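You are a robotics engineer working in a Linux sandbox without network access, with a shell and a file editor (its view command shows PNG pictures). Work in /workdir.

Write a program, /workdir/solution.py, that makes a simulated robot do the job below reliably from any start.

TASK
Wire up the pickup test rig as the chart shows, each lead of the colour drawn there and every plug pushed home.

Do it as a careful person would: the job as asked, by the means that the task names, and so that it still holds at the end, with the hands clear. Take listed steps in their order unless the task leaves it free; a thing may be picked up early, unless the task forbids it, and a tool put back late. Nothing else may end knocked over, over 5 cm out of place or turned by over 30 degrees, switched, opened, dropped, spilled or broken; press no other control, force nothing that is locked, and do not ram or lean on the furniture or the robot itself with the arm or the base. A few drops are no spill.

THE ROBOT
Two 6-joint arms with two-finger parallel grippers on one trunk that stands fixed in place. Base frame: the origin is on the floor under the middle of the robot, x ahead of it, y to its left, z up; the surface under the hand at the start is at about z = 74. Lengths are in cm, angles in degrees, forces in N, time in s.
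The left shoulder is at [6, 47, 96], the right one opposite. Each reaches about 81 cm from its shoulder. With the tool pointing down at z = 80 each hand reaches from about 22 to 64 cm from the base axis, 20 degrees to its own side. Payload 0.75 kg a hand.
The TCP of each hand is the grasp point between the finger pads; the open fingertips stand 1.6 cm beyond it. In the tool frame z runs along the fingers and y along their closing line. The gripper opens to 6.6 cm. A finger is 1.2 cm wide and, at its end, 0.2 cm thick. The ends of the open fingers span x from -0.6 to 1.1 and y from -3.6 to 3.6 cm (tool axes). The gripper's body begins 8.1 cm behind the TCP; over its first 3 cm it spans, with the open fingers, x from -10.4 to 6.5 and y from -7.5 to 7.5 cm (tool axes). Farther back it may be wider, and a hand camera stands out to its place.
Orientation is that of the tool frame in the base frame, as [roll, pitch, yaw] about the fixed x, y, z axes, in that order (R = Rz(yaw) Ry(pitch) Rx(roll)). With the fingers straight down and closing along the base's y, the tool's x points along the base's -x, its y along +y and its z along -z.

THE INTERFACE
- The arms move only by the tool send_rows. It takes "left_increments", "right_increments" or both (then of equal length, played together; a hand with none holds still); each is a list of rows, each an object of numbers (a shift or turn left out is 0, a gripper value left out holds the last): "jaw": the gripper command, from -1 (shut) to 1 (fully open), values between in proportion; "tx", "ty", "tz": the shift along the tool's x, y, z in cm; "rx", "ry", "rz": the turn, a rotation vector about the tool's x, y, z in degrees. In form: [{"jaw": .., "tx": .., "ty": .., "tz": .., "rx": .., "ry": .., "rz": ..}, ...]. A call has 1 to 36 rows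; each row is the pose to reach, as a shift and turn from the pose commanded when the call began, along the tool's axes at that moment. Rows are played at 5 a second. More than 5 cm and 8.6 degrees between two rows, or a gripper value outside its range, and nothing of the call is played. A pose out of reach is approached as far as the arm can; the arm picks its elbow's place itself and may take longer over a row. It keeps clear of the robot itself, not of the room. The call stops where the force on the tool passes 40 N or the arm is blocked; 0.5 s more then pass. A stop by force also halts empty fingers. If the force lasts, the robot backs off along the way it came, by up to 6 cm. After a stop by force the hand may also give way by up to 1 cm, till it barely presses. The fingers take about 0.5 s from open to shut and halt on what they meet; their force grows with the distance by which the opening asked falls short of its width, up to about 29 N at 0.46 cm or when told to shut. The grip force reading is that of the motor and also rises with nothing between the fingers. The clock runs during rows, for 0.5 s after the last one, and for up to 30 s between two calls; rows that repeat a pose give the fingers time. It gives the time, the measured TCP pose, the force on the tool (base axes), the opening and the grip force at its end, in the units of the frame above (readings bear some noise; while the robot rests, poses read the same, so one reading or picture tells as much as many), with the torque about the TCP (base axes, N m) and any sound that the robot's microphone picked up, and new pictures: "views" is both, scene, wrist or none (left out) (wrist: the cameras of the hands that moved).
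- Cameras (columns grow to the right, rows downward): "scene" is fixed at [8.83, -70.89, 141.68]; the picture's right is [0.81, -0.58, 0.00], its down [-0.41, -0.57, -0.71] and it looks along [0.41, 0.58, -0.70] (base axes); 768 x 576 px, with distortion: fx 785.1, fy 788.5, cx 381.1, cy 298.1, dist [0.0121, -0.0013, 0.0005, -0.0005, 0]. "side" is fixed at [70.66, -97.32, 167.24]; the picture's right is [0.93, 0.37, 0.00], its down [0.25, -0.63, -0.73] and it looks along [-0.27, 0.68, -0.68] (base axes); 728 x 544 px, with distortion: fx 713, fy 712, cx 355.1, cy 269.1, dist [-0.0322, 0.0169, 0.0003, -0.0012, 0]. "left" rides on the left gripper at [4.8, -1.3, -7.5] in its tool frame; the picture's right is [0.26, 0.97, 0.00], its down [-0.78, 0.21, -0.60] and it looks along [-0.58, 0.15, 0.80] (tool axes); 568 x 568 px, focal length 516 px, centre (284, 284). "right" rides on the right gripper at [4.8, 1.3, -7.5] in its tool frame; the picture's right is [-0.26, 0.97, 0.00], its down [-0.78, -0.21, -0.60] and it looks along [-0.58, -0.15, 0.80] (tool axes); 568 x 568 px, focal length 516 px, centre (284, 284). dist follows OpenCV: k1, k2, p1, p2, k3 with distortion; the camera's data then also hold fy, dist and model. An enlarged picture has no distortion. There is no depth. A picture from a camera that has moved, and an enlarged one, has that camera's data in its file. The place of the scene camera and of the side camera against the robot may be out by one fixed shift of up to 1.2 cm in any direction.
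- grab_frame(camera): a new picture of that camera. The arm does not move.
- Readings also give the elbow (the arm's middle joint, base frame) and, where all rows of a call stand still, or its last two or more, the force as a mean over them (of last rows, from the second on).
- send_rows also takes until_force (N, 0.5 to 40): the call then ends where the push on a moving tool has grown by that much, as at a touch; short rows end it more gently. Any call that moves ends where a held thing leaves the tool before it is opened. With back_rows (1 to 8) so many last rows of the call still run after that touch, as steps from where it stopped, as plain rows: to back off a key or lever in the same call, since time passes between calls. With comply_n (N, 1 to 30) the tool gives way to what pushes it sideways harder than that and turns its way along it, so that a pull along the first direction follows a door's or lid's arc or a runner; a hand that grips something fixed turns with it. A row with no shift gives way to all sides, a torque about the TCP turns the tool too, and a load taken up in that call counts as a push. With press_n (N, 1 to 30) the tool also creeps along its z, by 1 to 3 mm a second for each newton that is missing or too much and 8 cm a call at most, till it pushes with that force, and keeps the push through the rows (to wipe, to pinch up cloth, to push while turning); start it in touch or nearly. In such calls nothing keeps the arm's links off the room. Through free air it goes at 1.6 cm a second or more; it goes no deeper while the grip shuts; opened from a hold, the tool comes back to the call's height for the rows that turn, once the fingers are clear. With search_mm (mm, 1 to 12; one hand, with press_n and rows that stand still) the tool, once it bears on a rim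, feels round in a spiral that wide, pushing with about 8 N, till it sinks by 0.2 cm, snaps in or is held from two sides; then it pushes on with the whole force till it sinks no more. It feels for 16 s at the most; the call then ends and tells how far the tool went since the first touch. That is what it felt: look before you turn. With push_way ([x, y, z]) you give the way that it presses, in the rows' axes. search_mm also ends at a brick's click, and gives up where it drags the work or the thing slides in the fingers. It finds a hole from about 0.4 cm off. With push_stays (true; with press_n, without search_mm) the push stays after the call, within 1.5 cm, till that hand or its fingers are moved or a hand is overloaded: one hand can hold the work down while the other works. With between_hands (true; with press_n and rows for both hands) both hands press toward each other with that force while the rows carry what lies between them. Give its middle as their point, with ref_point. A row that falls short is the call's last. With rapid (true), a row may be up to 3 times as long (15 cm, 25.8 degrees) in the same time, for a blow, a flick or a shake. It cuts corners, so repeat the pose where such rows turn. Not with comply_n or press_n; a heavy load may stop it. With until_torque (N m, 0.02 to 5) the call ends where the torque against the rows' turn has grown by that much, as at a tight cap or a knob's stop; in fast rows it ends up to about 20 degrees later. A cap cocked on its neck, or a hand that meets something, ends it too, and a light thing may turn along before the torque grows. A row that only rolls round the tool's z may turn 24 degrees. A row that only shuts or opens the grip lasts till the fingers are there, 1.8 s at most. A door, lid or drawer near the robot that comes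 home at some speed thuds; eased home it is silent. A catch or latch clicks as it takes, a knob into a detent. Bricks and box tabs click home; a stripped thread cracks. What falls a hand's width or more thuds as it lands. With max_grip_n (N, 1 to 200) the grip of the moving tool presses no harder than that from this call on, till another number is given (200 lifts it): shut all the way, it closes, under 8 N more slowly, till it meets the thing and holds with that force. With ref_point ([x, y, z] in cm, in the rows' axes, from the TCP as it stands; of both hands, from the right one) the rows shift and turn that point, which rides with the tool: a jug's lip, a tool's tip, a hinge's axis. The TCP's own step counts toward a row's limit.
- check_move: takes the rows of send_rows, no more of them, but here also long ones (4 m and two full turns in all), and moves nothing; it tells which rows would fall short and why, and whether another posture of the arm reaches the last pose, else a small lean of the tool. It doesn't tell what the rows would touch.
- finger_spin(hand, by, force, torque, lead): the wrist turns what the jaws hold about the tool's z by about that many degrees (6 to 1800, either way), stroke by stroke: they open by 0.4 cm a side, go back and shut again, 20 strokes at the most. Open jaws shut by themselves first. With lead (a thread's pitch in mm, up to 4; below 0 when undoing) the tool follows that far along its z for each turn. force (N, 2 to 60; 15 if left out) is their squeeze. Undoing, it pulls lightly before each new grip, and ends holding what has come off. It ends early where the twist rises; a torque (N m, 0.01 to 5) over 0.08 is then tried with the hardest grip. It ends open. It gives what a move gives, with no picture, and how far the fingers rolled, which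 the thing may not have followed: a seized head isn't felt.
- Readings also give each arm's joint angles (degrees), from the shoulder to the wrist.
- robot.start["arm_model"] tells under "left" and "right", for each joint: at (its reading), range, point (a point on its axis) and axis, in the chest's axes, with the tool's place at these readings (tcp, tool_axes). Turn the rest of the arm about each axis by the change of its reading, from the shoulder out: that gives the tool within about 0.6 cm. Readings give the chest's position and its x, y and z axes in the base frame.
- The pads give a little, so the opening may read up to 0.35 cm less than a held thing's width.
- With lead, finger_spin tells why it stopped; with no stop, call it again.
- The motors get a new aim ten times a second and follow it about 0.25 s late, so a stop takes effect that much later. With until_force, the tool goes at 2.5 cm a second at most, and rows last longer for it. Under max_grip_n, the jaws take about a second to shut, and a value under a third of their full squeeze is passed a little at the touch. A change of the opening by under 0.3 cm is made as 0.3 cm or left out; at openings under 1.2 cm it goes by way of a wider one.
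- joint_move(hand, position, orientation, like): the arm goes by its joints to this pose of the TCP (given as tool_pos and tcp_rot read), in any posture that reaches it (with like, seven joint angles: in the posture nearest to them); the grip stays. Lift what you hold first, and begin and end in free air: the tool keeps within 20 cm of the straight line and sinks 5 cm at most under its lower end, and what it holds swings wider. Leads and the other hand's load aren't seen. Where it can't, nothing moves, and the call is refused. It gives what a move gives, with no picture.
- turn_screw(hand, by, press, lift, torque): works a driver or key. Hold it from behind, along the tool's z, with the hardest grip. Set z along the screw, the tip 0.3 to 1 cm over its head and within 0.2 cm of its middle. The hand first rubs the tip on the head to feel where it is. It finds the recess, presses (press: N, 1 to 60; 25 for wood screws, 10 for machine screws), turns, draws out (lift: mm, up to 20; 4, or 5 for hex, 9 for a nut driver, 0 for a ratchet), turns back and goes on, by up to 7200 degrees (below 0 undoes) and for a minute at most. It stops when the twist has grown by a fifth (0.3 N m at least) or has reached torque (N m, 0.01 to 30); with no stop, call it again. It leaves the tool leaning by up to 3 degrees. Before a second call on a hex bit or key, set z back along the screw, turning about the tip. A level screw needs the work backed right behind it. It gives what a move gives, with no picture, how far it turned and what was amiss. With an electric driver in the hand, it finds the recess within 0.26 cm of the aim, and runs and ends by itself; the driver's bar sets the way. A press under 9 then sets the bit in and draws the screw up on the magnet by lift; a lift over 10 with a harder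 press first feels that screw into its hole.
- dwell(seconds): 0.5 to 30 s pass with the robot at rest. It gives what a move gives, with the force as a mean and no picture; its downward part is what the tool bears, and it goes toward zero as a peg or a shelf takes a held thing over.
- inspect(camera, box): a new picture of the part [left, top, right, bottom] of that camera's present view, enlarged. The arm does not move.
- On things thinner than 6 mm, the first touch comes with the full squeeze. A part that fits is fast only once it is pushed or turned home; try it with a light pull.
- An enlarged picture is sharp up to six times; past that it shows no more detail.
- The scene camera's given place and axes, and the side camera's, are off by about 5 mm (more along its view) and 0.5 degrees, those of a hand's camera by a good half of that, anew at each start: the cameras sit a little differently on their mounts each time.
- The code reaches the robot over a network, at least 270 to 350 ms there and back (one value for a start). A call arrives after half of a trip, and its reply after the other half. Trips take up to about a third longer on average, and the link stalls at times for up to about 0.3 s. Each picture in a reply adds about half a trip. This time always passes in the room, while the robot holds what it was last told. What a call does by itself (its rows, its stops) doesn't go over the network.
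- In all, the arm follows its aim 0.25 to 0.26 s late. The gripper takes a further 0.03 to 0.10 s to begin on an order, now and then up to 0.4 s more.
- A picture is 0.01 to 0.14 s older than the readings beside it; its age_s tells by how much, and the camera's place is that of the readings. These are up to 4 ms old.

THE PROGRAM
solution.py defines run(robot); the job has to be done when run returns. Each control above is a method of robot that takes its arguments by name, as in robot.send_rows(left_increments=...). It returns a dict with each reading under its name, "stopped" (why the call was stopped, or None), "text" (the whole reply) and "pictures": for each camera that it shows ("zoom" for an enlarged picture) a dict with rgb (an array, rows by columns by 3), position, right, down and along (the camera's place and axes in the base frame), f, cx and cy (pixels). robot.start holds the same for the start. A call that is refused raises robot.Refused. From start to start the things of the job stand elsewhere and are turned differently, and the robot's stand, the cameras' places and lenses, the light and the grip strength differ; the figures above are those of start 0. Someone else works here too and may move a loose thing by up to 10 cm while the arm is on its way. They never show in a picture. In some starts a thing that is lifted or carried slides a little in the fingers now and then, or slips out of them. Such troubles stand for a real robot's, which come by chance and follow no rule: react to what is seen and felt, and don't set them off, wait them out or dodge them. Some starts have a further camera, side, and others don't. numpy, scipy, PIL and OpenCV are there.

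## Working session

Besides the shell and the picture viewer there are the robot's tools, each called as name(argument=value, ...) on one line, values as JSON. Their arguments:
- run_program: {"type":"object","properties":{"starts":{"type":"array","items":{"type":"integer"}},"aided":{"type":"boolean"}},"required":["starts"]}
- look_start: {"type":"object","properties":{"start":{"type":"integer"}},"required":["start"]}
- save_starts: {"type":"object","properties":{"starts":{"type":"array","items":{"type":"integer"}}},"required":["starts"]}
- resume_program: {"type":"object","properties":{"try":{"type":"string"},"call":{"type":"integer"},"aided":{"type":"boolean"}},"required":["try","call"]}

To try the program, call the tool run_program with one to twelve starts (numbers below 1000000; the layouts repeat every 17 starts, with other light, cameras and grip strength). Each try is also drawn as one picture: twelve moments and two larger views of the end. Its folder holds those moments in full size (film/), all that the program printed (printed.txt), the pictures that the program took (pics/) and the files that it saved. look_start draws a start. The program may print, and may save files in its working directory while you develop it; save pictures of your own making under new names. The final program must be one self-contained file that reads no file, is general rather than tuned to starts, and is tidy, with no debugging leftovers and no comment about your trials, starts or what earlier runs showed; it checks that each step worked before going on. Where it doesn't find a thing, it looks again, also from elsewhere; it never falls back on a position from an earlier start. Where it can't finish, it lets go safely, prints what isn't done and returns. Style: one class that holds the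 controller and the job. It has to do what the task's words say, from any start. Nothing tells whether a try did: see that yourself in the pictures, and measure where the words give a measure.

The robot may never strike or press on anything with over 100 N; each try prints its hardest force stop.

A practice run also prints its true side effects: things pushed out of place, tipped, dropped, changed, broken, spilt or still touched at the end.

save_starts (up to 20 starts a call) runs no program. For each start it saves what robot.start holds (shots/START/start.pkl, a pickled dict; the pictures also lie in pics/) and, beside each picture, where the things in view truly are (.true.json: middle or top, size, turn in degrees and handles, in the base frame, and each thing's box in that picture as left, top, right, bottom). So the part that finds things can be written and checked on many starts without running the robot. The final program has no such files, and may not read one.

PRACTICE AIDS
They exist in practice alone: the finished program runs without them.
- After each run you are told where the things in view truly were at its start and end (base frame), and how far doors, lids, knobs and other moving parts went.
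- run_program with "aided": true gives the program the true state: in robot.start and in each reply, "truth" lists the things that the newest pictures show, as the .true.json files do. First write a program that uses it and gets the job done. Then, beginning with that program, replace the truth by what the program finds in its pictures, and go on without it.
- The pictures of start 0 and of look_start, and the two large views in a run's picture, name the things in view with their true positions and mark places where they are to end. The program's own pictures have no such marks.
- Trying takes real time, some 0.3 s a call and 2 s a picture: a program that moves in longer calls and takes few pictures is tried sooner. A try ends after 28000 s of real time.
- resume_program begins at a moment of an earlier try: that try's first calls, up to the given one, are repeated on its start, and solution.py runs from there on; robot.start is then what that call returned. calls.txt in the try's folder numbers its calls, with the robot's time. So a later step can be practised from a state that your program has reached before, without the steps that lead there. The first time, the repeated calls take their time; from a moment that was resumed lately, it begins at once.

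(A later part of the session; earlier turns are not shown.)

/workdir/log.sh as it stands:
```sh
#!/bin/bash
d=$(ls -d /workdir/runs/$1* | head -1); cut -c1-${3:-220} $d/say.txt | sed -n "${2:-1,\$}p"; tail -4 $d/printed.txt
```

resume_program(try="runs/010_start0", call=25)

```text
start 0: the program ran to its end; ended at 206 s after 40 calls; force stops 0; side effects: none; picture: runs/015_start0/film.png
truly, at the start (base frame, cm): blue lead middle [56.1, 25.7, 74.3]; blue plug middle [57.3, 16.3, 74.6], turned 131.0 degrees; blue plug middle [53.3, 16.6, 74.6], turned 42.0 degrees; yellow lead middle [49.8, 27.4, 74.3]; yellow plug middle [48.3, 18.0, 74.6], turned 95.0 degrees; yellow plug middle [44.5, 19.4, 74.6], turned 102.0 degrees; red lead middle [38.0, 26.2, 74.3]; red plug middle [38.4, 16.9, 74.6], turned 130.0 degrees; red plug middle [34.5, 17.6, 74.6], turned 126.0 degrees; black lead middle [24.3, 25.5, 74.3]; black plug middle [26.7, 16.2, 74.6], turned 141.0 degrees; black plug middle [22.7, 16.1, 74.6], turned 122.0 degrees; green lead middle [58.6, -40.0, 74.3]; green plug middle [54.9, -31.2, 74.6], turned 82.0 degrees; green plug middle [51.7, -33.5, 74.6], turned 170.0 degrees; black lead middle [44.2, -41.9, 74.3]
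truly, at the end (base frame, cm): blue lead middle [56.1, 25.7, 74.3]; blue plug middle [57.3, 16.3, 74.6], turned 131.0 degrees; blue plug middle [53.3, 16.6, 74.6], turned 42.0 degrees; yellow lead middle [49.8, 27.4, 74.3]; black lead middle [24.3, 25.5, 74.3]; green lead middle [58.6, -40.0, 74.3]; green plug middle [54.9, -31.2, 74.6], turned 82.0 degrees; green plug middle [51.7, -33.5, 74.6], turned 170.0 degrees; black lead middle [44.2, -41.9, 74.3]; black plug middle [43.9, -32.4, 74.6], turned 61.0 degrees; black plug middle [40.1, -33.3, 74.6], turned 149.0 degrees; black lead middle [32.7, -37.2, 74.3]; black plug middle [29.3, -28.3, 74.6], turned 147.0 degrees; black plug middle [26.0, -30.5, 74.6], turned 152.0 degrees; thumb wheel middle [43.0, -58.0, 76.6], turned -90.0 degrees; cream switch ring middle [38.2, -55.5, 76.5], turned -90.0 degrees
```

```bash
cd /workdir; ./log.sh 015
```

```text
pM [41.02 56.58 51.89 48.02 37.86 -60.59] [0. 1.46 -0.79 0. 0. 0. ] [0.5 1.02 2.51]
   0 [-0.06 -0.08 -0.03] [-0. -0.38 0.81 0.42 -0.77 -0.47]
   1 [-0.11 -0.06 0. ] [0.05 -0.27 0.62 0.01 -0.86 0.02]
   2 [0.06 -0. 0.1 ] [0.09 -0.26 0.8 0.52 -0.77 -0.31]
   3 [0.03 -0.08 0.18] [0.05 -0.25 0.9 0.44 -0.79 -0.58]
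   4 [-0.13 -0.09 -0.15] [0. -0.46 0.74 0.09 -0.79 -0.18]
   5 [-0.04 -0.02 -0.07] [0.09 -0.32 0.53 -0.09 -0.66 0.2 ]
   6 [0.06 -0.03 0. ] [0.14 -0.43 0.89 0.12 -0.78 -0.3 ]
   7 [0.17 0.1 0.12] [0.18 -0.21 0.82 0.81 -0.77 -0.79]
sN [60.2 36.87 90.54 113.21 -19.91 -92.59] [0. 1.52 -0.62 0. 0. 0. ] [0.39 1.23 2.25]
   0 [0.04 0.07 -0.27] [0.1 -0.32 0.22 -0.81 0.02 0.71]
   1 [0.05 -0.02 -0.11] [0.09 -0.24 0.48 -1.77 0.08 1.63]
   2 [0.04 0.1 -0.17] [-0. -0.19 0.07 -0.1 0.29 -0.09]
   3 [-0.01 0.14 -0.14] [0.08 -0.02 -0.02 -1.02 0.08 0.88]
   4 [-0.02 -0.04 -0.05] [-0.02 -0.07 0.03 0.11 -0.08 -0.19]
   5 [0.09 -0.05 0.03] [0.03 -0.14 0.44 -1.19 0.21 1.31]
   6 [0.03 0.05 -0.08] [0.01 -0.08 -0.03 0.28 0.11 -0.52]
   7 [-0.04 0.02 -0.1 ] [-0.02 -0.13 0.3 -1.61 0.21 1.49]
aP [45.1 19.91 123.14 99.63 29.82 -123.97] [0.01 1.95 -0.68 0. 0. 0. ] [-0.07 1.09 1.92]
   0 [-0.15 -0.15 0.03] [-0.26 -0.01 0. -0.3 -0.01 0.18]
   1 [-0.08 -0.07 -0.03] [-0.04 -0.13 0.05 -0.11 -0.24 0.3 ]
   2 [-0.13 -0.15 0.03] [-0.18 -0.05 0.15 0.23 -0.13 -0.27]
   3 [-0.24 -0.18 0.11] [-0.35 0.14 0.05 0.31 -0.02 -0.41]
   4 [0.05 0.02 0.03] [0.13 -0.02 0.1 0.32 -0.12 -0.39]
   5 [-0.05 -0.05 -0.07] [-0.01 -0.19 0.13 0.17 -0.16 -0.24]
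   6 [0.11 0.03 -0.05] [0.17 -0.16 0.2 0.41 -0.1 -0.49]
   7 [-0.09 0.07 -0.01] [0.04 0.07 -0.06 0.47 -0.08 -0.84]
bat [59.07 29.23 105.34 102.42 -28.71 -71.57] [0. 1.7 -0.63 0. 0. 0. ] [0.18 1.31 2.11]
   0 [0.08 0.15 0.03] [0.24 0.16 -0.04 -0.62 -0.13 0.49]
   1 [0.01 0.17 0.04] [0.15 0.24 -0.25 -0.22 -0.09 0.09]
   2 [0.07 0.13 -0.05] [0.14 -0.02 0.1 -0.71 0.08 0.49]
   3 [0.05 0.18 -0.07] [0.22 0.06 0. -0.91 -0.1 0.78]
   4 [0.06 -0.08 0.08] [0.05 0.01 0.18 -0.21 -0.06 -0.22]
   5 [-0.06 0.04 -0.11] [0.01 -0.04 -0.09 -0.1 -0.1 -0.19]
   6 [-0.07 0.04 0.08] [0.01 0.2 0.07 -1.19 -0.03 1.02]
   7 [0.08 0.04 0.04] [0.13 0.06 -0.05 0.18 -0.08 -0.4 ]
```

```bash
cd /workdir/dev && wc -l *.py && cat lib0.py ik.py vis.py
```

```text
    5 build.py
  174 core.py
  154 core_old.py
   15 e1.py
   20 e10.py
    7 e11.py
   13 e12.py
   17 e2.py
   20 e3.py
   23 e4.py
   12 e5.py
   19 e6.py
   12 e7.py
   14 e8.py
    4 e9.py
   21 ik.py
  126 job.py
   26 kin.py
   51 lib0.py
   21 m1.py
   11 m10.py
   15 m11.py
   13 m12.py
   17 m2.py
   24 m3.py
   17 m4.py
   18 m5.py
   30 m6.py
   17 m7.py
   11 m8.py
    8 m9.py
   27 off.py
   99 plug.py
   33 plug_old.py
   83 vis.py
 1177 total
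import numpy as np, cv2, pickle, time, os
from scipy.spatial.transform import Rotation as Rot

def unit(v):
    v=np.asarray(v,float); return v/np.linalg.norm(v)
def pose(R,p):
    T=np.eye(4); T[:3,:3]=R; T[:3,3]=p; return T
def inv(T):
    return pose(T[:3,:3].T,-T[:3,:3].T@T[:3,3])
def rotv(v): return Rot.from_rotvec(v).as_matrix()
def rpy(a): return Rot.from_euler('xyz',a,degrees=True).as_matrix()
def lean(az,tilt):
    """tool pointing toward azimuth az, tilt from straight down; tilt>0: camera underneath"""
    return rotv([0,0,np.radians(az)])@rotv([0,-np.radians(tilt),0])@np.diag([-1.,1,-1])

def say(*a):
    import re
    t=re.sub(r'np\.float\d+\(([^)]*)\)',r'\1',' '.join(map(str,a))); t=re.sub(r'array\((\[[^]]*\])\)',r'\1',t); t=re.sub(r'(\.\d\d)\d+',r'\1',t); t=re.sub(r'(?<=\S) +',' ',t).replace('[ ','[').replace(' ,',',')
    with open('say.txt','a') as f: print(t,file=f)
np.set_printoptions(precision=2,suppress=True,linewidth=170)
class Rec:
    def __init__(s,robot):
        s.r=robot; s.log=[]; s.last=dict(robot.start); s.log.append(('start',{},s.strip(robot.start)))
    def strip(s,o):
        o=dict(o); o['pictures']={c:{k:v for k,v in p.items() if k!='rgb'} for c,p in o.get('pictures',{}).items()}; return o
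    def call(s,name,**k):
        o=getattr(s.r,name)(**k); s.log.append((name,k,s.strip(o)))
        s.last.update({a:b for a,b in o.items() if a!='pictures'})
        return o
    def save(s): pickle.dump(s.log,open('log.pkl','wb'))
    def T(s,h): return pose(rpy(s.last[h+'_tcp_rot']),s.last[h+'_tool_pos'])
    def rows(s,D,jaw=None,cm=3.5,deg=7,hold=0):
        rv=Rot.from_matrix(D[:3,:3]).as_rotvec(degrees=True); t=D[:3,3]
        n=max(1,int(np.ceil(max(np.linalg.norm(t)/cm,np.linalg.norm(rv)/deg))))
        out=[]
        for f in list(np.arange(1,n+1)/n)+[1]*hold:
            r=dict(zip(('tx','ty','tz','rx','ry','rz'),map(float,np.r_[t*f,rv*f])))
            if jaw is not None: r['jaw']=jaw
            out.append(r)
        return out
    def go(s,h,T,jaw=None,cm=3.5,deg=7,hold=1,**k):
        D=inv(s.T(h))@T
        return s.call('send_rows',**{h+'_increments':s.rows(D,jaw,cm,deg,hold)},**k)
    def shift(s,h,d,jaw=None,cm=3.5,hold=1,**k):
        T=s.T(h); T[:3,3]+=d
        return s.go(h,T,jaw,cm=cm,hold=hold,**k)
    def jaw(s,h,j,n=1,**k):
        return s.call('send_rows',**{h+'_increments':[{'jaw':j}]*n},**k)
    def show(s,h,tag=''):
        l=s.last
        say(len(s.log)-1,tag,'t',l['time'],l[h+'_tool_pos'],l[h+'_tcp_rot'],'F',l[h+'_contact_force'],'w',l[h+'_gripper_width'],l[h+'_grip_force'],'q',l[h+'_joint angles'],l['stopped'])
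from lib0 import *
SH={'left':np.array([6,47,96.]),'right':np.array([6,-47,96.])}
SG={'left':np.array([-1,1,1,-1,1,-1]),'right':np.ones(6)}
L1=np.hypot(5.955,30); OFF=np.arctan2(5.955,30); L2=30.0; L3=19.975
LO=np.array([-175,-104,2,-175,-105,-175]); HI=np.array([175,70,178,175,126,175])
def Rz(a): return rotv([0,0,a])
def Ry(a): return rotv([0,a,0])
def fk(h,q):
    a=np.radians(q)*SG[h]; A=Rz(a[0])@Ry(a[1]); B=A@Ry(a[2]); C=B@Rz(a[3])@Ry(a[4])@Rz(a[5])
    return pose(C,SH[h]+A@[5.955,0,30]+B[:,2]*L2+C[:,2]*L3)
def ik(h,T):
    """both wrist postures, elbow up; and the wrist's distance"""
    w=T[:3,3]-L3*T[:3,2]-SH[h]; d=np.linalg.norm(w)
    a1=np.arctan2(w[1],w[0]); dd=min(d,L1+L2-1e-6)
    bend=np.pi-np.arccos(np.clip((L1**2+L2**2-dd**2)/(2*L1*L2),-1,1))
    a2=np.arctan2(np.hypot(w[0],w[1]),w[2])-np.arctan2(L2*np.sin(bend),L1+L2*np.cos(bend))-OFF; a3=bend+OFF
    W=(Rz(a1)@Ry(a2+a3)).T@T[:3,:3]
    a5=np.arccos(np.clip(W[2,2],-1,1)); a4=np.arctan2(W[1,2],W[0,2]); a6=np.arctan2(W[2,1],-W[2,0])
    wrap=lambda x:(x+np.pi)%(2*np.pi)-np.pi
    return [np.degrees([a1,a2,a3,a4,a5,a6])*SG[h],np.degrees([a1,a2,a3,wrap(a4+np.pi),-a5,wrap(a6+np.pi)])*SG[h]],d
def q6(o,h): return np.array(o[h+'_joint angles'])[[0,1,3,4,5,6]]
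from lib0 import *
from scipy.optimize import least_squares
from scipy import ndimage as ndi
SOCK={'pN':(10.6,11),'pM':(10.6,0),'pB':(10.6,-11),'sN':(0,3.6),'sM':(0,-1.2),'sB':(0,-6),'sO':(0,-12),'bat':(0,12.5),
      'aP':(-10.8,13.4),'aI':(-10.8,8.6),'tO':(-10.8,2.4),'tI':(-10.8,-2.4),'vO':(-10.8,-8.6),'vI':(-10.8,-13.4)}
TOP=78.2
class View:
    def __init__(s,p):
        s.rgb=p['rgb']; s.T=pose(np.array([p['right'],p['down'],p['along']]).T,p['position'])
        U,_,V=np.linalg.svd(s.T[:3,:3]); s.T[:3,:3]=U@V
        s.f=np.array([p['f'],p.get('fy',p['f'])],float); s.c=np.array([p['cx'],p['cy']],float)-.5
        if 'dist' in p:
            K=np.array([[s.f[0],0,s.c[0]],[0,s.f[1],s.c[1]],[0,0,1]]); s.rgb=cv2.undistort(s.rgb,K,np.array(p['dist'],float))
    def project(s,X,T=None):
        T=s.T if T is None else T
        d=(np.asarray(X,float)-T[:3,3])@T[:3,:3]
        return d[...,:2]/np.maximum(d[...,2:],1e-3)*s.f+s.c
    def ray(s,uv,T=None):
        T=s.T if T is None else T
        uv=np.asarray(uv,float)
        return np.concatenate([(uv-s.c)/s.f,np.ones(uv.shape[:-1]+(1,))],-1)@T[:3,:3].T
    def hit(s,uv,z,T=None):
        T=s.T if T is None else T
        d=s.ray(uv,T); return T[:3,3]+d*((z-T[2,3])/d[...,2:])
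    def plan(s,centre,half,z,res):
        """top view: pixel (row i, col j) lies at centre-half+(i,j)/res in x,y"""
        n=(2*np.array(half)*res).astype(int)+1
        X=np.stack([*np.meshgrid(centre[0]-half[0]+np.arange(n[0])/res,centre[1]-half[1]+np.arange(n[1])/res,indexing='ij'),np.full(n,z)],-1)
        uv=s.project(X).astype(np.float32); H,W=s.rgb.shape[:2]
        ok=(uv[...,0]>0)&(uv[...,0]<W-1)&(uv[...,1]>0)&(uv[...,1]<H-1)
        return cv2.remap(s.rgb,uv[...,0],uv[...,1],cv2.INTER_LINEAR,borderMode=cv2.BORDER_REPLICATE).astype(np.float32),ok,X
def disc(r0,r1,res):
    n=int(r1*res+1); r=np.hypot(*np.mgrid[-n:n+1,-n:n+1])
    k=np.clip(r1*res-r+.5,0,1)*(np.clip(r-r0*res+.5,0,1) if r0 else 1)
    return (k/k.sum()).astype(np.float32)
def ring_spots(v,centre,half,res=16):
    im,ok,X=v.plan(centre,half,TOP,res)
    g=im.min(2); F=lambda a,k:cv2.filter2D(a,-1,k)
    ring=disc(.38,.6,res); m=F(g,ring); sd=np.sqrt(np.maximum(F(g*g,ring)-m*m,0))
    hole=F(g,disc(0,.2,res)); sat=F(im.max(2)-g,ring)
    sc=(m-hole)/(sd+.06*m+.15*sat+2)*(F(ok.astype(np.float32),ring)>.99)
    pk=np.argwhere((sc==ndi.maximum_filter(sc,res))&(sc>1.6))
    out=[]
    for i,j in pk:
        r=int(.42*res)
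        if min(i,j)<r or i+r>=g.shape[0] or j+r>=g.shape[1]: continue
        w=np.clip(m[i,j]-.25*(m[i,j]-hole[i,j])-g[i-r:i+r+1,j-r:j+r+1],0,.5*(m[i,j]-hole[i,j]))*(np.hypot(*np.mgrid[-r:r+1,-r:r+1])<=r)
        out.append([*v.project((X[i-r:i+r+1,j-r:j+r+1]*w[...,None]).sum((0,1))/w.sum()),sc[i,j]])
    return np.array(out).reshape(-1,3)
def nudge(T,x):
    return pose(rotv(x[:3])@T[:3,:3],T[:3,3]+x[3:6])
def fit_camera(v,X,uv,sig_rot,sig_pos,px=.4):
    f=lambda x:np.r_[(v.project(X,nudge(v.T,x))-uv).ravel()/px,x[:3]/np.radians(sig_rot),x[3:]/sig_pos]
    r=least_squares(f,np.zeros(6)); return nudge(v.T,r.x),r
def match_sockets(v,X,spots,max_deg=9,tol=.8):
    """pair the seen rings with the rig's sockets by turning the camera"""
    if len(spots)<2: return []
    a=X-v.T[:3,3]; dist=np.linalg.norm(a,axis=1); a=a/dist[:,None]
    b=v.ray(spots[:,:2]); b/=np.linalg.norm(b,axis=1)[:,None]
    I,J=np.nonzero(a@b.T>np.cos(np.radians(max_deg))); best=(0,[])
    for m in range(len(I)):
        for n in range(m):
            if I[m]==I[n] or J[m]==J[n]: continue
            A,B=a[[I[m],I[n]]],b[[J[m],J[n]]]
            if abs(np.linalg.norm(A[0]-A[1])/np.linalg.norm(B[0]-B[1])-1)>.1: continue
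            U,_,V=np.linalg.svd(A.T@B); Rm=U@np.diag([1,1,np.linalg.det(U@V)])@V
            ang=np.degrees(np.arccos(np.clip((np.trace(Rm)-1)/2,-1,1)))
            if ang>max_deg: continue
            e=np.linalg.norm(a[:,None]-(b@Rm.T)[None],axis=2)*dist[:,None]
            k=e.argmin(1); e=e.min(1); good=e<tol
            s=((1-.4*e[good]/tol)*np.minimum(spots[k[good],2],4)).sum()-.1*ang
            if s>best[0]: best=(s,[(i,k[i]) for i in np.nonzero(good)[0]])
    return best[1]
def rig_rough(v):
    im,ok,X=v.plan((45,0),(35,35),TOP,4)
    r,g,b=np.moveaxis(cv2.GaussianBlur(im,(0,0),1)+4,2,0)
    ms=[(g>1.2*r)&(g>1.1*b),(b>1.35*g)&(r>1.08*g),(r>1.45*g)&(g>1.7*b)]
    k=np.ones((25,33),np.float32)/825
    sc=sum(np.roll(cv2.filter2D((m&ok).astype(np.float32),-1,k),int(-dy*4),1) for m,dy in zip(ms,(11,0,-11)))
    i,j=np.unravel_index(cv2.GaussianBlur(sc,(0,0),3).argmax(),sc.shape)
    return X[i,j,:2]+[10.8,0],sc[i,j]
def sockets(c,yaw=0):
    P=np.array([(*p,0) for p in SOCK.values()]); return P@rotv([0,0,yaw]).T+[c[0],c[1],TOP]
```

```bash
cd /workdir/dev && cat plug.py core.py
```

```text
from vis import *
def ramp(x,a,b): return np.clip((x-a)/(b-a),0,1)
def paint(L,colour):
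    """L: log colour less that of the wood"""
    u=L[...,0]-L[...,1]; w=L[...,2]-L[...,1]
    if colour=='red': return ramp(u,.25,.6)*ramp(w,-.35,-.05)
    if colour=='yellow': return ramp(w,-.2,-.5)*ramp(np.abs(u),.36,.24)
    if colour=='green': return ramp(u,-.3,-.6)*ramp(w,.55,.3)
    if colour=='blue': return ramp(w,.6,.85)*ramp(u,-.25,-.5)
    return ramp(L[...,1],-.2,-.5)*ramp(np.abs(u+.15),.4,.25)*np.maximum(ramp(w,.12,.25),ramp(L[...,1],-1,-1.4))*ramp(w,.85,.65)
def wood_colour(im):
    L=np.log(im.reshape(-1,3)+4.); u=L[:,0]-L[:,1]; w=L[:,2]-L[:,1]
    m=(u>.02)&(u<.35)&(w<-.12)&(w>-.75)&(L[:,1]>np.log(85))
    return np.median(L[m],0) if m.sum()>50 else np.log([175.,150,105])
def clear_of_fingers(v):
    m=np.ones(v.rgb.shape[:2],np.uint8)
    for sg in (-1,1):
        P=[(x,sg*(v.w/2+y),z) for z,xs,ys in ((1.7,(-.4,.7),(-.04,.35)),(-1.5,(-1,1.55),(-.04,1.3)),(-5,(-1.6,2.4),(-.04,3.5))) for x in xs for y in ys]
        cv2.fillConvexPoly(m,cv2.convexHull(v.project(np.array(P)@v.tool[:3,:3].T+v.tool[:3,3]).astype(np.int32)),0)
    return m
def layers(v,colour,wood,blur,fingers=True):
    L=np.log(cv2.GaussianBlur(v.rgb.astype(np.float32),(0,0),blur)+4)-wood.astype(np.float32)
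    seen=clear_of_fingers(v) if fingers else np.ones(L.shape[:2])
    return np.dstack([L,paint(L,colour),seen]).astype(np.float32)
def outline(colour):
    """rows: along, across, radius of the rim (0 on a flank), outward along, outward across, group"""
    pin,r=(1.0,.275) if colour=='red' else (1.4,.175); rows=[]
    for sg in (-1,1):
        rows+=[(a,sg*.63,0,0,sg,(sg+1)//2) for a in np.linspace(-1.1,1.1,6)]
        rows+=[(1.3,sg*b,.66,1,0,2) for b in (.36,.48)]+[(-1.3,sg*.48,.66,-1,0,3)]
        rows+=[(a,sg*b,0,0,sg,3) for a,b in ((-1.7,.34),(-2.1,.29))]
        rows+=[(1.3+pin*f,sg*r,0,0,sg,4) for f in (.35,.55,.75)]+[(1.3+pin,sg*r*.3,r*.6,1,0,4)]
    return np.array(rows)
INSIDE=np.array([(a,b) for a in (-1,-.35,.35,1) for b in (-.4,0,.4)]+[(-1.6,0),(-2,0),(-2.5,0)])
def sample(im,uv):
    uv=uv.astype(np.float32)
    return np.concatenate([cv2.remap(im,p[...,0],p[...,1],cv2.INTER_LINEAR) if im.shape[2]<5 else
        np.dstack([cv2.remap(np.ascontiguousarray(im[...,:4]),p[...,0],p[...,1],cv2.INTER_LINEAR),cv2.remap(np.ascontiguousarray(im[...,4]),p[...,0],p[...,1],cv2.INTER_LINEAR)]) for p in np.array_split(uv,len(uv)//30000+1)])
def units(a): return a/np.linalg.norm(a,axis=-1,keepdims=True)
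def likeness(views,ims,colour,C,A,band,parts=False):
    """how well plugs with middles C and axes A (toward the pin) fit the pictures"""
    a,b,rim,da,db,group=outline(colour).T; G=(group[:,None]==np.arange(5)).astype(float)
    fill=n_fill=edge=n_edge=0
    for v,im in zip(views,ims):
        S=units(np.cross(A,v.T[:3,3]-C)); N=np.cross(S,A)
        facing=np.sign(((v.T[:3,3]-C)[:,None]-a[:,None]*A[:,None])@A[:,:,None])[...,0]
        c=-da*facing*np.sqrt(np.maximum(rim**2-b**2,0))
        at=lambda a,b,c=np.zeros(1):sample(im,v.project(C[:,None]+a[...,None]*A[:,None]+b[...,None]*S[:,None]+c[...,None]*N[:,None]))
        p=at(*INSIDE.T); fill=fill+(p[...,3]*p[...,4]).sum(1); n_fill=n_fill+p[...,4].sum(1)
        i,o=at(a-band*da,b-band*db,c),at(a+band*da,b+band*db,c); w=i[...,4]*o[...,4]
        d=np.linalg.norm(i[...,:3]-o[...,:3],axis=-1)
        edge=edge+(w*d/(d+.3))@G; n_edge=n_edge+w@G
    fill=fill/(n_fill+1); edge=(edge+.1)/(n_edge+.5)
    return np.c_[fill,edge] if parts else fill*np.exp(np.log(edge).mean(1))
def polish(score,C,A,moves,size,rounds=4):
    """pattern search; moves: rows of shift and change of axis"""
    D=np.array(np.meshgrid(*[(0,-1,1)]*len(moves))).reshape(len(moves),-1).T@moves
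    for _ in range(40):
        Cs,As=C+size*D[:,:3],units(A+size*D[:,3:]); sc=score(Cs,As); k=sc.argmax(); C,A=Cs[k],As[k]
        if k==0:
            size/=2; rounds-=1
            if not rounds: break
    return C,A,sc[k]
def find_plugs(views,colour,wood,points,axes,moves,least=.3,most=6):
    depth=[np.median(np.linalg.norm(points-v.T[:3,3],axis=1)) for v in views]
    ims=[layers(v,colour,wood,max(.05*v.f[0]/d,.7)) for v,d in zip(views,depth)]
    fill=seen=0
    for v,im,d in zip(views,ims,depth):
        p=sample(cv2.GaussianBlur(im[...,3:],(0,0),.2*v.f[0]/d),v.project(points)[:,None])[:,0]; k=p[:,1]>.9; fill=fill+p[:,0]*k; seen=seen+k
    points=points[(fill>.6*seen)&(seen>0)]
    if not len(points): return []
    sc=np.array([likeness(views,ims,colour,points,np.tile(a,(len(points),1)),.22) for a in axes]); best=sc.max(0); out=[]
    for _ in range(most):
        k=best.argmax()
        if best[k]<least*.7: break
        A=axes[sc[:,k].argmax()]; C,A,q=polish(lambda C,A:likeness(views,ims,colour,C,A,.1),points[k],A,moves(A),.12)
        best[(np.linalg.norm(points-C,axis=1)<1.1)|(np.linalg.norm(points-points[k],axis=1)<.8)]=0
        if q>least and all(np.linalg.norm(C-p[0])>.9 for p in out): out.append((C,A,q))
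    return sorted(out,key=lambda p:-p[2])
def grid(centre,half,step):
    return np.stack(np.meshgrid(*[c+np.arange(-(h//step),h//step+1)*step for c,h in zip(centre,half)]),-1).reshape(-1,3)
def flat_moves(A): return np.array([[1,0,0,0,0,0],[0,1,0,0,0,0],[0,0,0,-A[1]*.6,A[0]*.6,0]])
def free_moves(A):
    U=np.linalg.svd(A[None])[2][1:]; return np.r_[np.eye(3,6),np.c_[0*U,.6*U]]
FLAT=np.array([[np.cos(a),np.sin(a),0] for a in np.radians(np.arange(0,360,15))])
def draw(v,im,C,A,colour,sc=1):
    a,b,rim,da,db,group=outline(colour).T; S=unit(np.cross(A,v.T[:3,3]-C)); N=np.cross(S,A)
    c=-da*np.sign((v.T[:3,3]-C-a[:,None]*A)@A)*np.sqrt(np.maximum(rim**2-b**2,0))
    for p in v.project(C+a[:,None]*A+b[:,None]*S+c[:,None]*N): cv2.circle(im,tuple(((p+.5)*sc*16-8).astype(int)),14,(255,0,255),-1,cv2.LINE_AA,4)
def held_plug(v,colour,wood,C,A,slide=1.0):
    """middle, in the tool's axes, of the plug between the fingers"""
    R,p=v.tool[:3,:3],v.tool[:3,3]; M=np.array([A,[0,1,0]])
    fit=lambda im,band:lambda Cs,As:likeness([v],[im],colour,Cs@R.T+p,As@R.T,band)
    Cs=C+grid((0,0,0),(slide,.21,0),.07)[:,:2]@M; C=Cs[fit(layers(v,colour,wood,2,False),.08)(Cs,np.tile(A,(len(Cs),1))).argmax()]
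    return polish(fit(layers(v,colour,wood,1,False),.04),C,A,np.c_[M,0*M],.04,3)
def hole_pixel(v,S,wide=.5):
    im,ok,X=v.plan(S,(1.6,1.6),S[2],40); g=np.log(im.mean(2)+4); F=lambda k:cv2.filter2D(g,-1,k)
    sc=(F(disc(.36,.6,40))-F(disc(0,.2,40)))*ok*(np.linalg.norm((X-S)@v.T[:3,:2],axis=-1)<wide)
    i,j=np.unravel_index(sc.argmax(),sc.shape); return v.project(X[i,j]),sc[i,j]
from lib0 import *
from ik import *
from vis import *
TABLE=74.0; G=np.array([.05,0,1.0])
SIDE={'left':1,'right':-1}
BAND=np.array([.1,.68,.42,.2,.22,.25]); SAG=np.array([0,-.14,-.11,-.8,-.3,0])
STIFF=np.array([.75,4.6,4.0,.18,.65,.18])
def links(h,q):
    a=np.radians(q)*SG[h]; A0=Rz(a[0]); A=A0@Ry(a[1]); B=A@Ry(a[2]); B2=B@Rz(a[3]); C=B2@Ry(a[4])@Rz(a[5])
    p1=SH[h]; p2=p1+A@[5.955,0,30]; p3=p2+B[:,2]*L2
    return np.array([A0[:,2],A[:,1],A[:,1],B[:,2],B2[:,1],C[:,2]])*SG[h][:,None],np.array([p1,p1,p2,p2,p3,p3]),pose(C,p3+C[:,2]*L3)
def jac(h,q,point=(0,0,0)):
    ax,pt,T=links(h,q); p=T[:3,:3]@point+T[:3,3]
    return np.r_[np.radians(np.cross(ax,p-pt)).T,ax.T]
def grav(h,q):
    ax,pt,T=links(h,q); p1,p2,p3=pt[1],pt[2],pt[4]
    ms=[(0.8,p1+.7*(p2-p1),1),(0.35,p2+.35*(p3-p2),2),(0.42,p2+.83*(p3-p2),3),(0.75,p3+.47*(T[:3,3]-p3)+T[:3,:3]@[-.7,0,0],5)]
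    return np.array([sum(np.cross(c-pt[j],[0,0,-9.81*m])@ax[j] for m,c,k in ms if k>=j) for j in range(6)])/100
def twist(A,B):
    return np.r_[B[:3,3]-A[:3,3],Rot.from_matrix(B[:3,:3]@A[:3,:3].T).as_rotvec(degrees=True)]
def small(x): return pose(rotv(np.radians(x[:3])),x[3:6])
def row(D,jaw=None):
    r=dict(zip(('tx','ty','tz','rx','ry','rz'),map(float,np.r_[D[:3,3],Rot.from_matrix(D[:3,:3]).as_rotvec(degrees=True)])))
    if jaw is not None: r['jaw']=float(jaw)
    return r
def jaw_for(w): return float(np.clip(2*w/6.6-1,-1,1))
class Core(Rec):
    def __init__(s,robot):
        Rec.__init__(s,robot)
        s.cal={h:np.zeros(18) for h in SH}; s.obs={h:[] for h in SH}
        s.cmd={h:s.q(h)+SAG*grav(h,s.q(h)) for h in SH}; s.bias={h:np.zeros(6) for h in SH}; s.way={h:np.zeros(6) for h in SH}
        s.wood={}; s.memo={}
        s.mount={h:inv(s.T(h))@View(robot.start['pictures'][h]).T for h in SH} if len(robot.start.get('pictures',{}))>2 else None
    STATE=('cal','obs','cmd','bias','way','mount','rig','wood','memo')
    def dump(s,name): pickle.dump({k:getattr(s,k) for k in s.STATE},open(name,'wb')); say('dump',name,'after call',len(s.log)-1)
    def restore(s,f): s.__dict__.update(pickle.load(open(f,'rb')))
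    def q(s,h):
        q=q6(s.last,h); J=jac(h,q); W=np.r_[[100]*3,[30]*3]
        return q+np.linalg.lstsq(np.r_[J*W[:,None],30*np.eye(6)],np.r_[twist(fk(h,q),s.T(h))*W,np.zeros(6)],rcond=None)[0]
    def base(s,h,x=None):
        x=s.cal[h] if x is None else x
        C=pose(np.eye(3),[45,0,TOP]); return C@small(x[12:18])@inv(C)
    def tool(s,h,q=None,x=None):
        x=s.cal[h] if x is None else x
        return s.base(h,x)@fk(h,(s.q(h) if q is None else q)+x[:6])
    def camera(s,h,q,Tc,x=None):
        x=s.cal[h] if x is None else x
        return s.tool(h,q,x)@inv(fk(h,q))@Tc@small(x[6:12])
    def solve(s,h,T,near=None,reach=59.8):
        qs,d=ik(h,inv(s.base(h))@T); near=s.q(h) if near is None else near
        qs=[q-s.cal[h][:6] for q in qs]; qs=[q for q in qs if (q>LO+4).all() and (q<HI-4).all()]
        return min(qs,key=lambda q:np.abs(q-near)@[0,0,0,1,1,.5]) if qs and 15<d<reach else None
    def place(s,h,q,p,point=(0,0,0)):
        q=q.copy()
        for _ in range(8):
            T=s.tool(h,q); J=jac(h,q,point)[:3,:3]; e=p-T[:3,:3]@point-T[:3,3]
            if np.linalg.norm(e)<.002: break
            q[:3]+=np.clip(np.linalg.solve(J.T@J+1e-4*np.eye(3),J.T@e),-12,12); q[2]=max(q[2],24)
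        return q
    def play(s,cs,jaw=None,hold=1,**k):
        cs={h:list(c)+[c[-1]]*hold for h,c in cs.items()}
        for i in range(0,len(next(iter(cs.values()))),36):
            o=s.call('send_rows',**{h+'_increments':[row(inv(fk(h,s.cmd[h]))@fk(h,c),jaw) for c in cs[h][i:i+36]] for h in cs},**k)
            o['cut']=bool(o['stopped']) or 'out of reach' in o['text']
            for h in cs: s.cmd[h]=s.q(h) if o['cut'] else cs[h][i:i+36][-1].copy()
            odd=[l for l in o['text'].split('\n') if not l.startswith(('left','right','time','chest','stops so'))]
            if odd: say('   TEXT',odd)
            if o['cut']: break
        return o
    def pace(s,cs,cm=3.5,deg=7.5):
        """resample the hands' paths, which run in step, into rows"""
        u=np.linspace(0,1,61); at=lambda c,x,xs:np.array([np.interp(x,xs,c[:,j]) for j in range(6)]).T
        cs={h:at(np.array([s.cmd[h],*c]),u,np.linspace(0,1,len(c)+1)) for h,c in cs.items()}; step=np.full(60,1e-6)
        for h,c in cs.items():
            Ts=[fk(h,q) for q in c]; d=np.array([twist(a,b) for a,b in zip(Ts,Ts[1:])])
            step=np.max([step,np.linalg.norm(d[:,:3],axis=1)/cm,np.linalg.norm(d[:,3:],axis=1)/deg,np.abs(np.diff(c,axis=0)).max(1)/12],0)
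        cost=np.r_[0,np.cumsum(step)]; n=int(np.ceil(cost[-1])); x=np.linspace(0,cost[-1],n+1)[1:]
        if n>2: x=np.r_[x[0]/2,x[:-1],(x[-2]+x[-1]*2)/3,x[-1]]
        return {h:at(c,x,cost) for h,c in cs.items()}
    def travel(s,paths,jaw=None,cm=3.5,hold=1,**k):
        cs={}; ways={}; still={}
        for h,qs in paths.items():
            q=s.q(h); way=s.way[h].copy(); prev=q.copy(); cs[h]=[]
            for t in qs:
                d=t-prev; m=np.abs(d)>[.02,.03,.03,.25,.15,.25]; way[m]=np.sign(d[m]); prev[m]=t[m]
                cs[h].append(t+SAG*grav(h,t)+way*BAND+s.bias[h])
            still[h]=prev==q; ways[h]=way
            for c in cs[h]: c[still[h]]=s.cmd[h][still[h]]
        o=s.play(s.pace(cs,cm),jaw,hold,**k)
        for h,qs in paths.items():
            if o['cut']: continue
            q=s.q(h); s.way[h]=ways[h]
            if np.abs(q-qs[-1]).max()>6: say('   POSTURE',h,q,qs[-1])
            else: s.bias[h]=np.where(still[h],s.bias[h],np.clip(s.cmd[h]-q-SAG*grav(h,q)-ways[h]*BAND,-1,1))
        return o
    def at(s,h,point=G): return (s.tool(h)@[*point,1])[:3]
    def posture(s,h,p,az,tilt,point=G,**k):
        R=lean(az,tilt); return s.solve(h,pose(R,p-R@point),**k)
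    def move(s,h,p,az,tilt,via=(),**k):
        q=s.posture(h,p,az,tilt)
        if q is None: raise RuntimeError(f'out of reach {h} {p} {az} {tilt}')
        return s.travel({h:s.route(h,q,via,G)},**k)
    def grip(s,h,width,n=2,**k):
        s.play({h:[s.cmd[h]]},jaw_for(width),n,**k); return s.last[h+'_gripper_width']
    def route(s,h,q1,via=(),point=(0,0,0),turn=(0,1)):
        """wrist joints go evenly; the point follows the polyline"""
        q0=s.q(h); at=lambda q:(s.tool(h,q)@[*point,1])[:3]
        P=np.array([at(q0),*via,at(q1)]); L=np.r_[0,np.cumsum(np.linalg.norm(np.diff(P,axis=0),axis=1)+1e-6)]
        n=int(max(L[-1]/1.5,np.abs(q1-q0)[3:].max()/4/(turn[1]-turn[0]),1)); out=[]; q=q0
        for f in np.arange(1,n+1)/n:
            g=np.clip((f-turn[0])/(turn[1]-turn[0]),0,1)
            q=s.place(h,np.r_[q[:3],q0[3:]+(q1-q0)[3:]*g],np.array([np.interp(f*L[-1],L,P[:,i]) for i in range(3)]),point); out.append(q)
        out[-1]=q1; return out
    def line(s,h,q1):
        q0=s.q(h); n=int(np.abs(q1-q0).max()/4)+1
        return [q0+(q1-q0)*k/n for k in range(1,n+1)]
    def settle(s,h,p,point=(0,0,0),wrist=None,tol=.06,n=5):
        es=[]
        for k in range(n+1):
            q=s.q(h); e=p-(s.tool(h,q)@[*point,1])[:3]
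            es.append(round(float(np.linalg.norm(e)),2))
            if es[-1]<tol or k==n: break
            if wrist is not None: q[3:]=np.where(np.abs(wrist-q[3:])>.6,wrist,q[3:])
            s.travel({h:[s.place(h,q,p,point)]})
        say('  settle',es)
    def look(s,h,o=None,box=None):
        if box is not None: p=s.call('inspect',camera=h,box=[int(b) for b in box])['pictures']['zoom']
        else: p=(o or s.call('grab_frame',camera=h))['pictures'][h]
        v=View(p); v.q=s.q(h); v.raw=v.T; v.h=h; v.w=s.last[h+'_gripper_width']; v.T=s.camera(h,v.q,v.raw); v.tool=v.T@inv(s.mount[h]@small(s.cal[h][6:12]))
        s.nview=getattr(s,'nview',0)+1; os.makedirs('views',exist_ok=True)
        pickle.dump(dict(v.__dict__,rgb=None,call=len(s.log)-1),open(f'views/{s.nview:03d}.pkl','wb')); cv2.imwrite(f'views/{s.nview:03d}.png',v.rgb[:,:,::-1])
        v.n=s.nview
        return v
    def learn(s,h,v,max_deg):
        X=sockets(s.rig); sp=ring_spots(v,s.rig,(19,22)); M=match_sockets(v,X,sp,max_deg,1.0)
        if len(M)<4: say('few',len(M)); return False
        I,J=np.array(M).T; s.obs[h].append((v.q,v.raw,X[I],(sp[J,:2]-v.c)/v.f))
        def f(x):
            r=[]
            for q,raw,X,n in s.obs[h]:
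                T=s.camera(h,q,raw,x); d=(X-T[:3,3])@T[:3,:3]; r.append((d[:,:2]/d[:,2:]-n).ravel()*516/.5)
            r=np.concatenate(r); r=np.sign(r)*np.sqrt(2*np.log1p(r*r/8)*4)
            return np.r_[r,x/np.r_[.5,.25,.25,3,3,3,[.25]*3,[.3]*3,.3,.3,.7,1.5,1.5,1]]
        e0=f(s.cal[h])[-18-2*len(I):-18]; r=least_squares(f,s.cal[h],method='lm'); s.cal[h]=r.x
        say('learn',h,len(M),'before',round(np.sqrt((e0**2).mean())/2,2),'rms',round(r.fun[:-18].std()/2,2),r.x); return True
    def aimed(s,h,aim,dist,turn,tilt):
        r=aim-SH[h]; Rm=lean(np.degrees(np.arctan2(r[1],r[0]))+turn,tilt); C=s.mount[h]
        return pose(Rm,aim-dist*(Rm@C[:3,2])-Rm@C[:3,3])
    def calibrate(s,h):
        sg=SIDE[h]
        for turn,tilt in [(0,0),(-50,-12),(-100,-28),(0,18),(50,-12),(100,-28)]:
            for back in (0,3,6,9,12):
                aim=np.array([*s.rig,TOP]); aim[:2]+=unit(SH[h][:2]-s.rig)*(back+2)
                T=s.aimed(h,aim,27,turn*sg,tilt); q=s.solve(h,T,near=np.array([0,0,0,0,60,0]),reach=58.5)
                if q is not None: break
            else: say('skip',turn,tilt); continue
            o=s.travel({h:s.line(h,q)},hold=2,views='wrist'); s.show(h,f'cal {turn} {tilt} {back} {s.q(h)-q}')
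            s.learn(h,s.look(h,o),9 if len(s.obs[h])<3 else 4)
    def park(s,h):
        q=s.solve(h,pose(lean(0,0),[36,62*SIDE[h],105]),near=np.array([0,0,0,0,60,0])); s.travel({h:s.line(h,q)},cm=4.5)
    def sync(s,h):
        q=s.cmd[h]; T=fk(h,q)
        s.call('joint_move',hand=h,position=list(T[:3,3]),orientation=list(Rot.from_matrix(T[:3,:3]).as_euler('xyz',degrees=True)),like=[q[0],q[1],0,*q[2:]])
    def setup(s):
        for h in SH: s.park(h); s.sync(h)
        v=View(s.call('grab_frame',camera='scene')['pictures']['scene']); c,_=rig_rough(v)
        sp=ring_spots(v,c,(16,19)); M=match_sockets(v,sockets(c),sp,3); I,J=np.array(M).T
        s.rig=c+(v.hit(sp[J,:2],TOP)-sockets(c)[I]).mean(0)[:2]; say('rig',s.rig,len(M))
    def shot(s,p,half=14,cam='side'):
        if not hasattr(s,'fixed'): s.fixed={}
        if cam not in s.fixed: s.fixed[cam]=View(s.call('grab_frame',camera=cam)['pictures'][cam])
        v=s.fixed[cam]; uv=v.project(p); r=half*v.f[0]/np.linalg.norm(p-v.T[:3,3]); H,W=v.rgb.shape[:2]
        uv=np.clip(uv,r,[W-r,H-r]); im=s.call('inspect',camera=cam,box=[int(x) for x in (*(uv-r),*(uv+r))])['pictures']['zoom']['rgb']
        s.nshot=getattr(s,'nshot',0)+1; os.makedirs('shots',exist_ok=True); cv2.imwrite(f'shots/{s.nshot:03d}.png',cv2.resize(im[:,:,::-1],(480,480),interpolation=cv2.INTER_AREA))
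```

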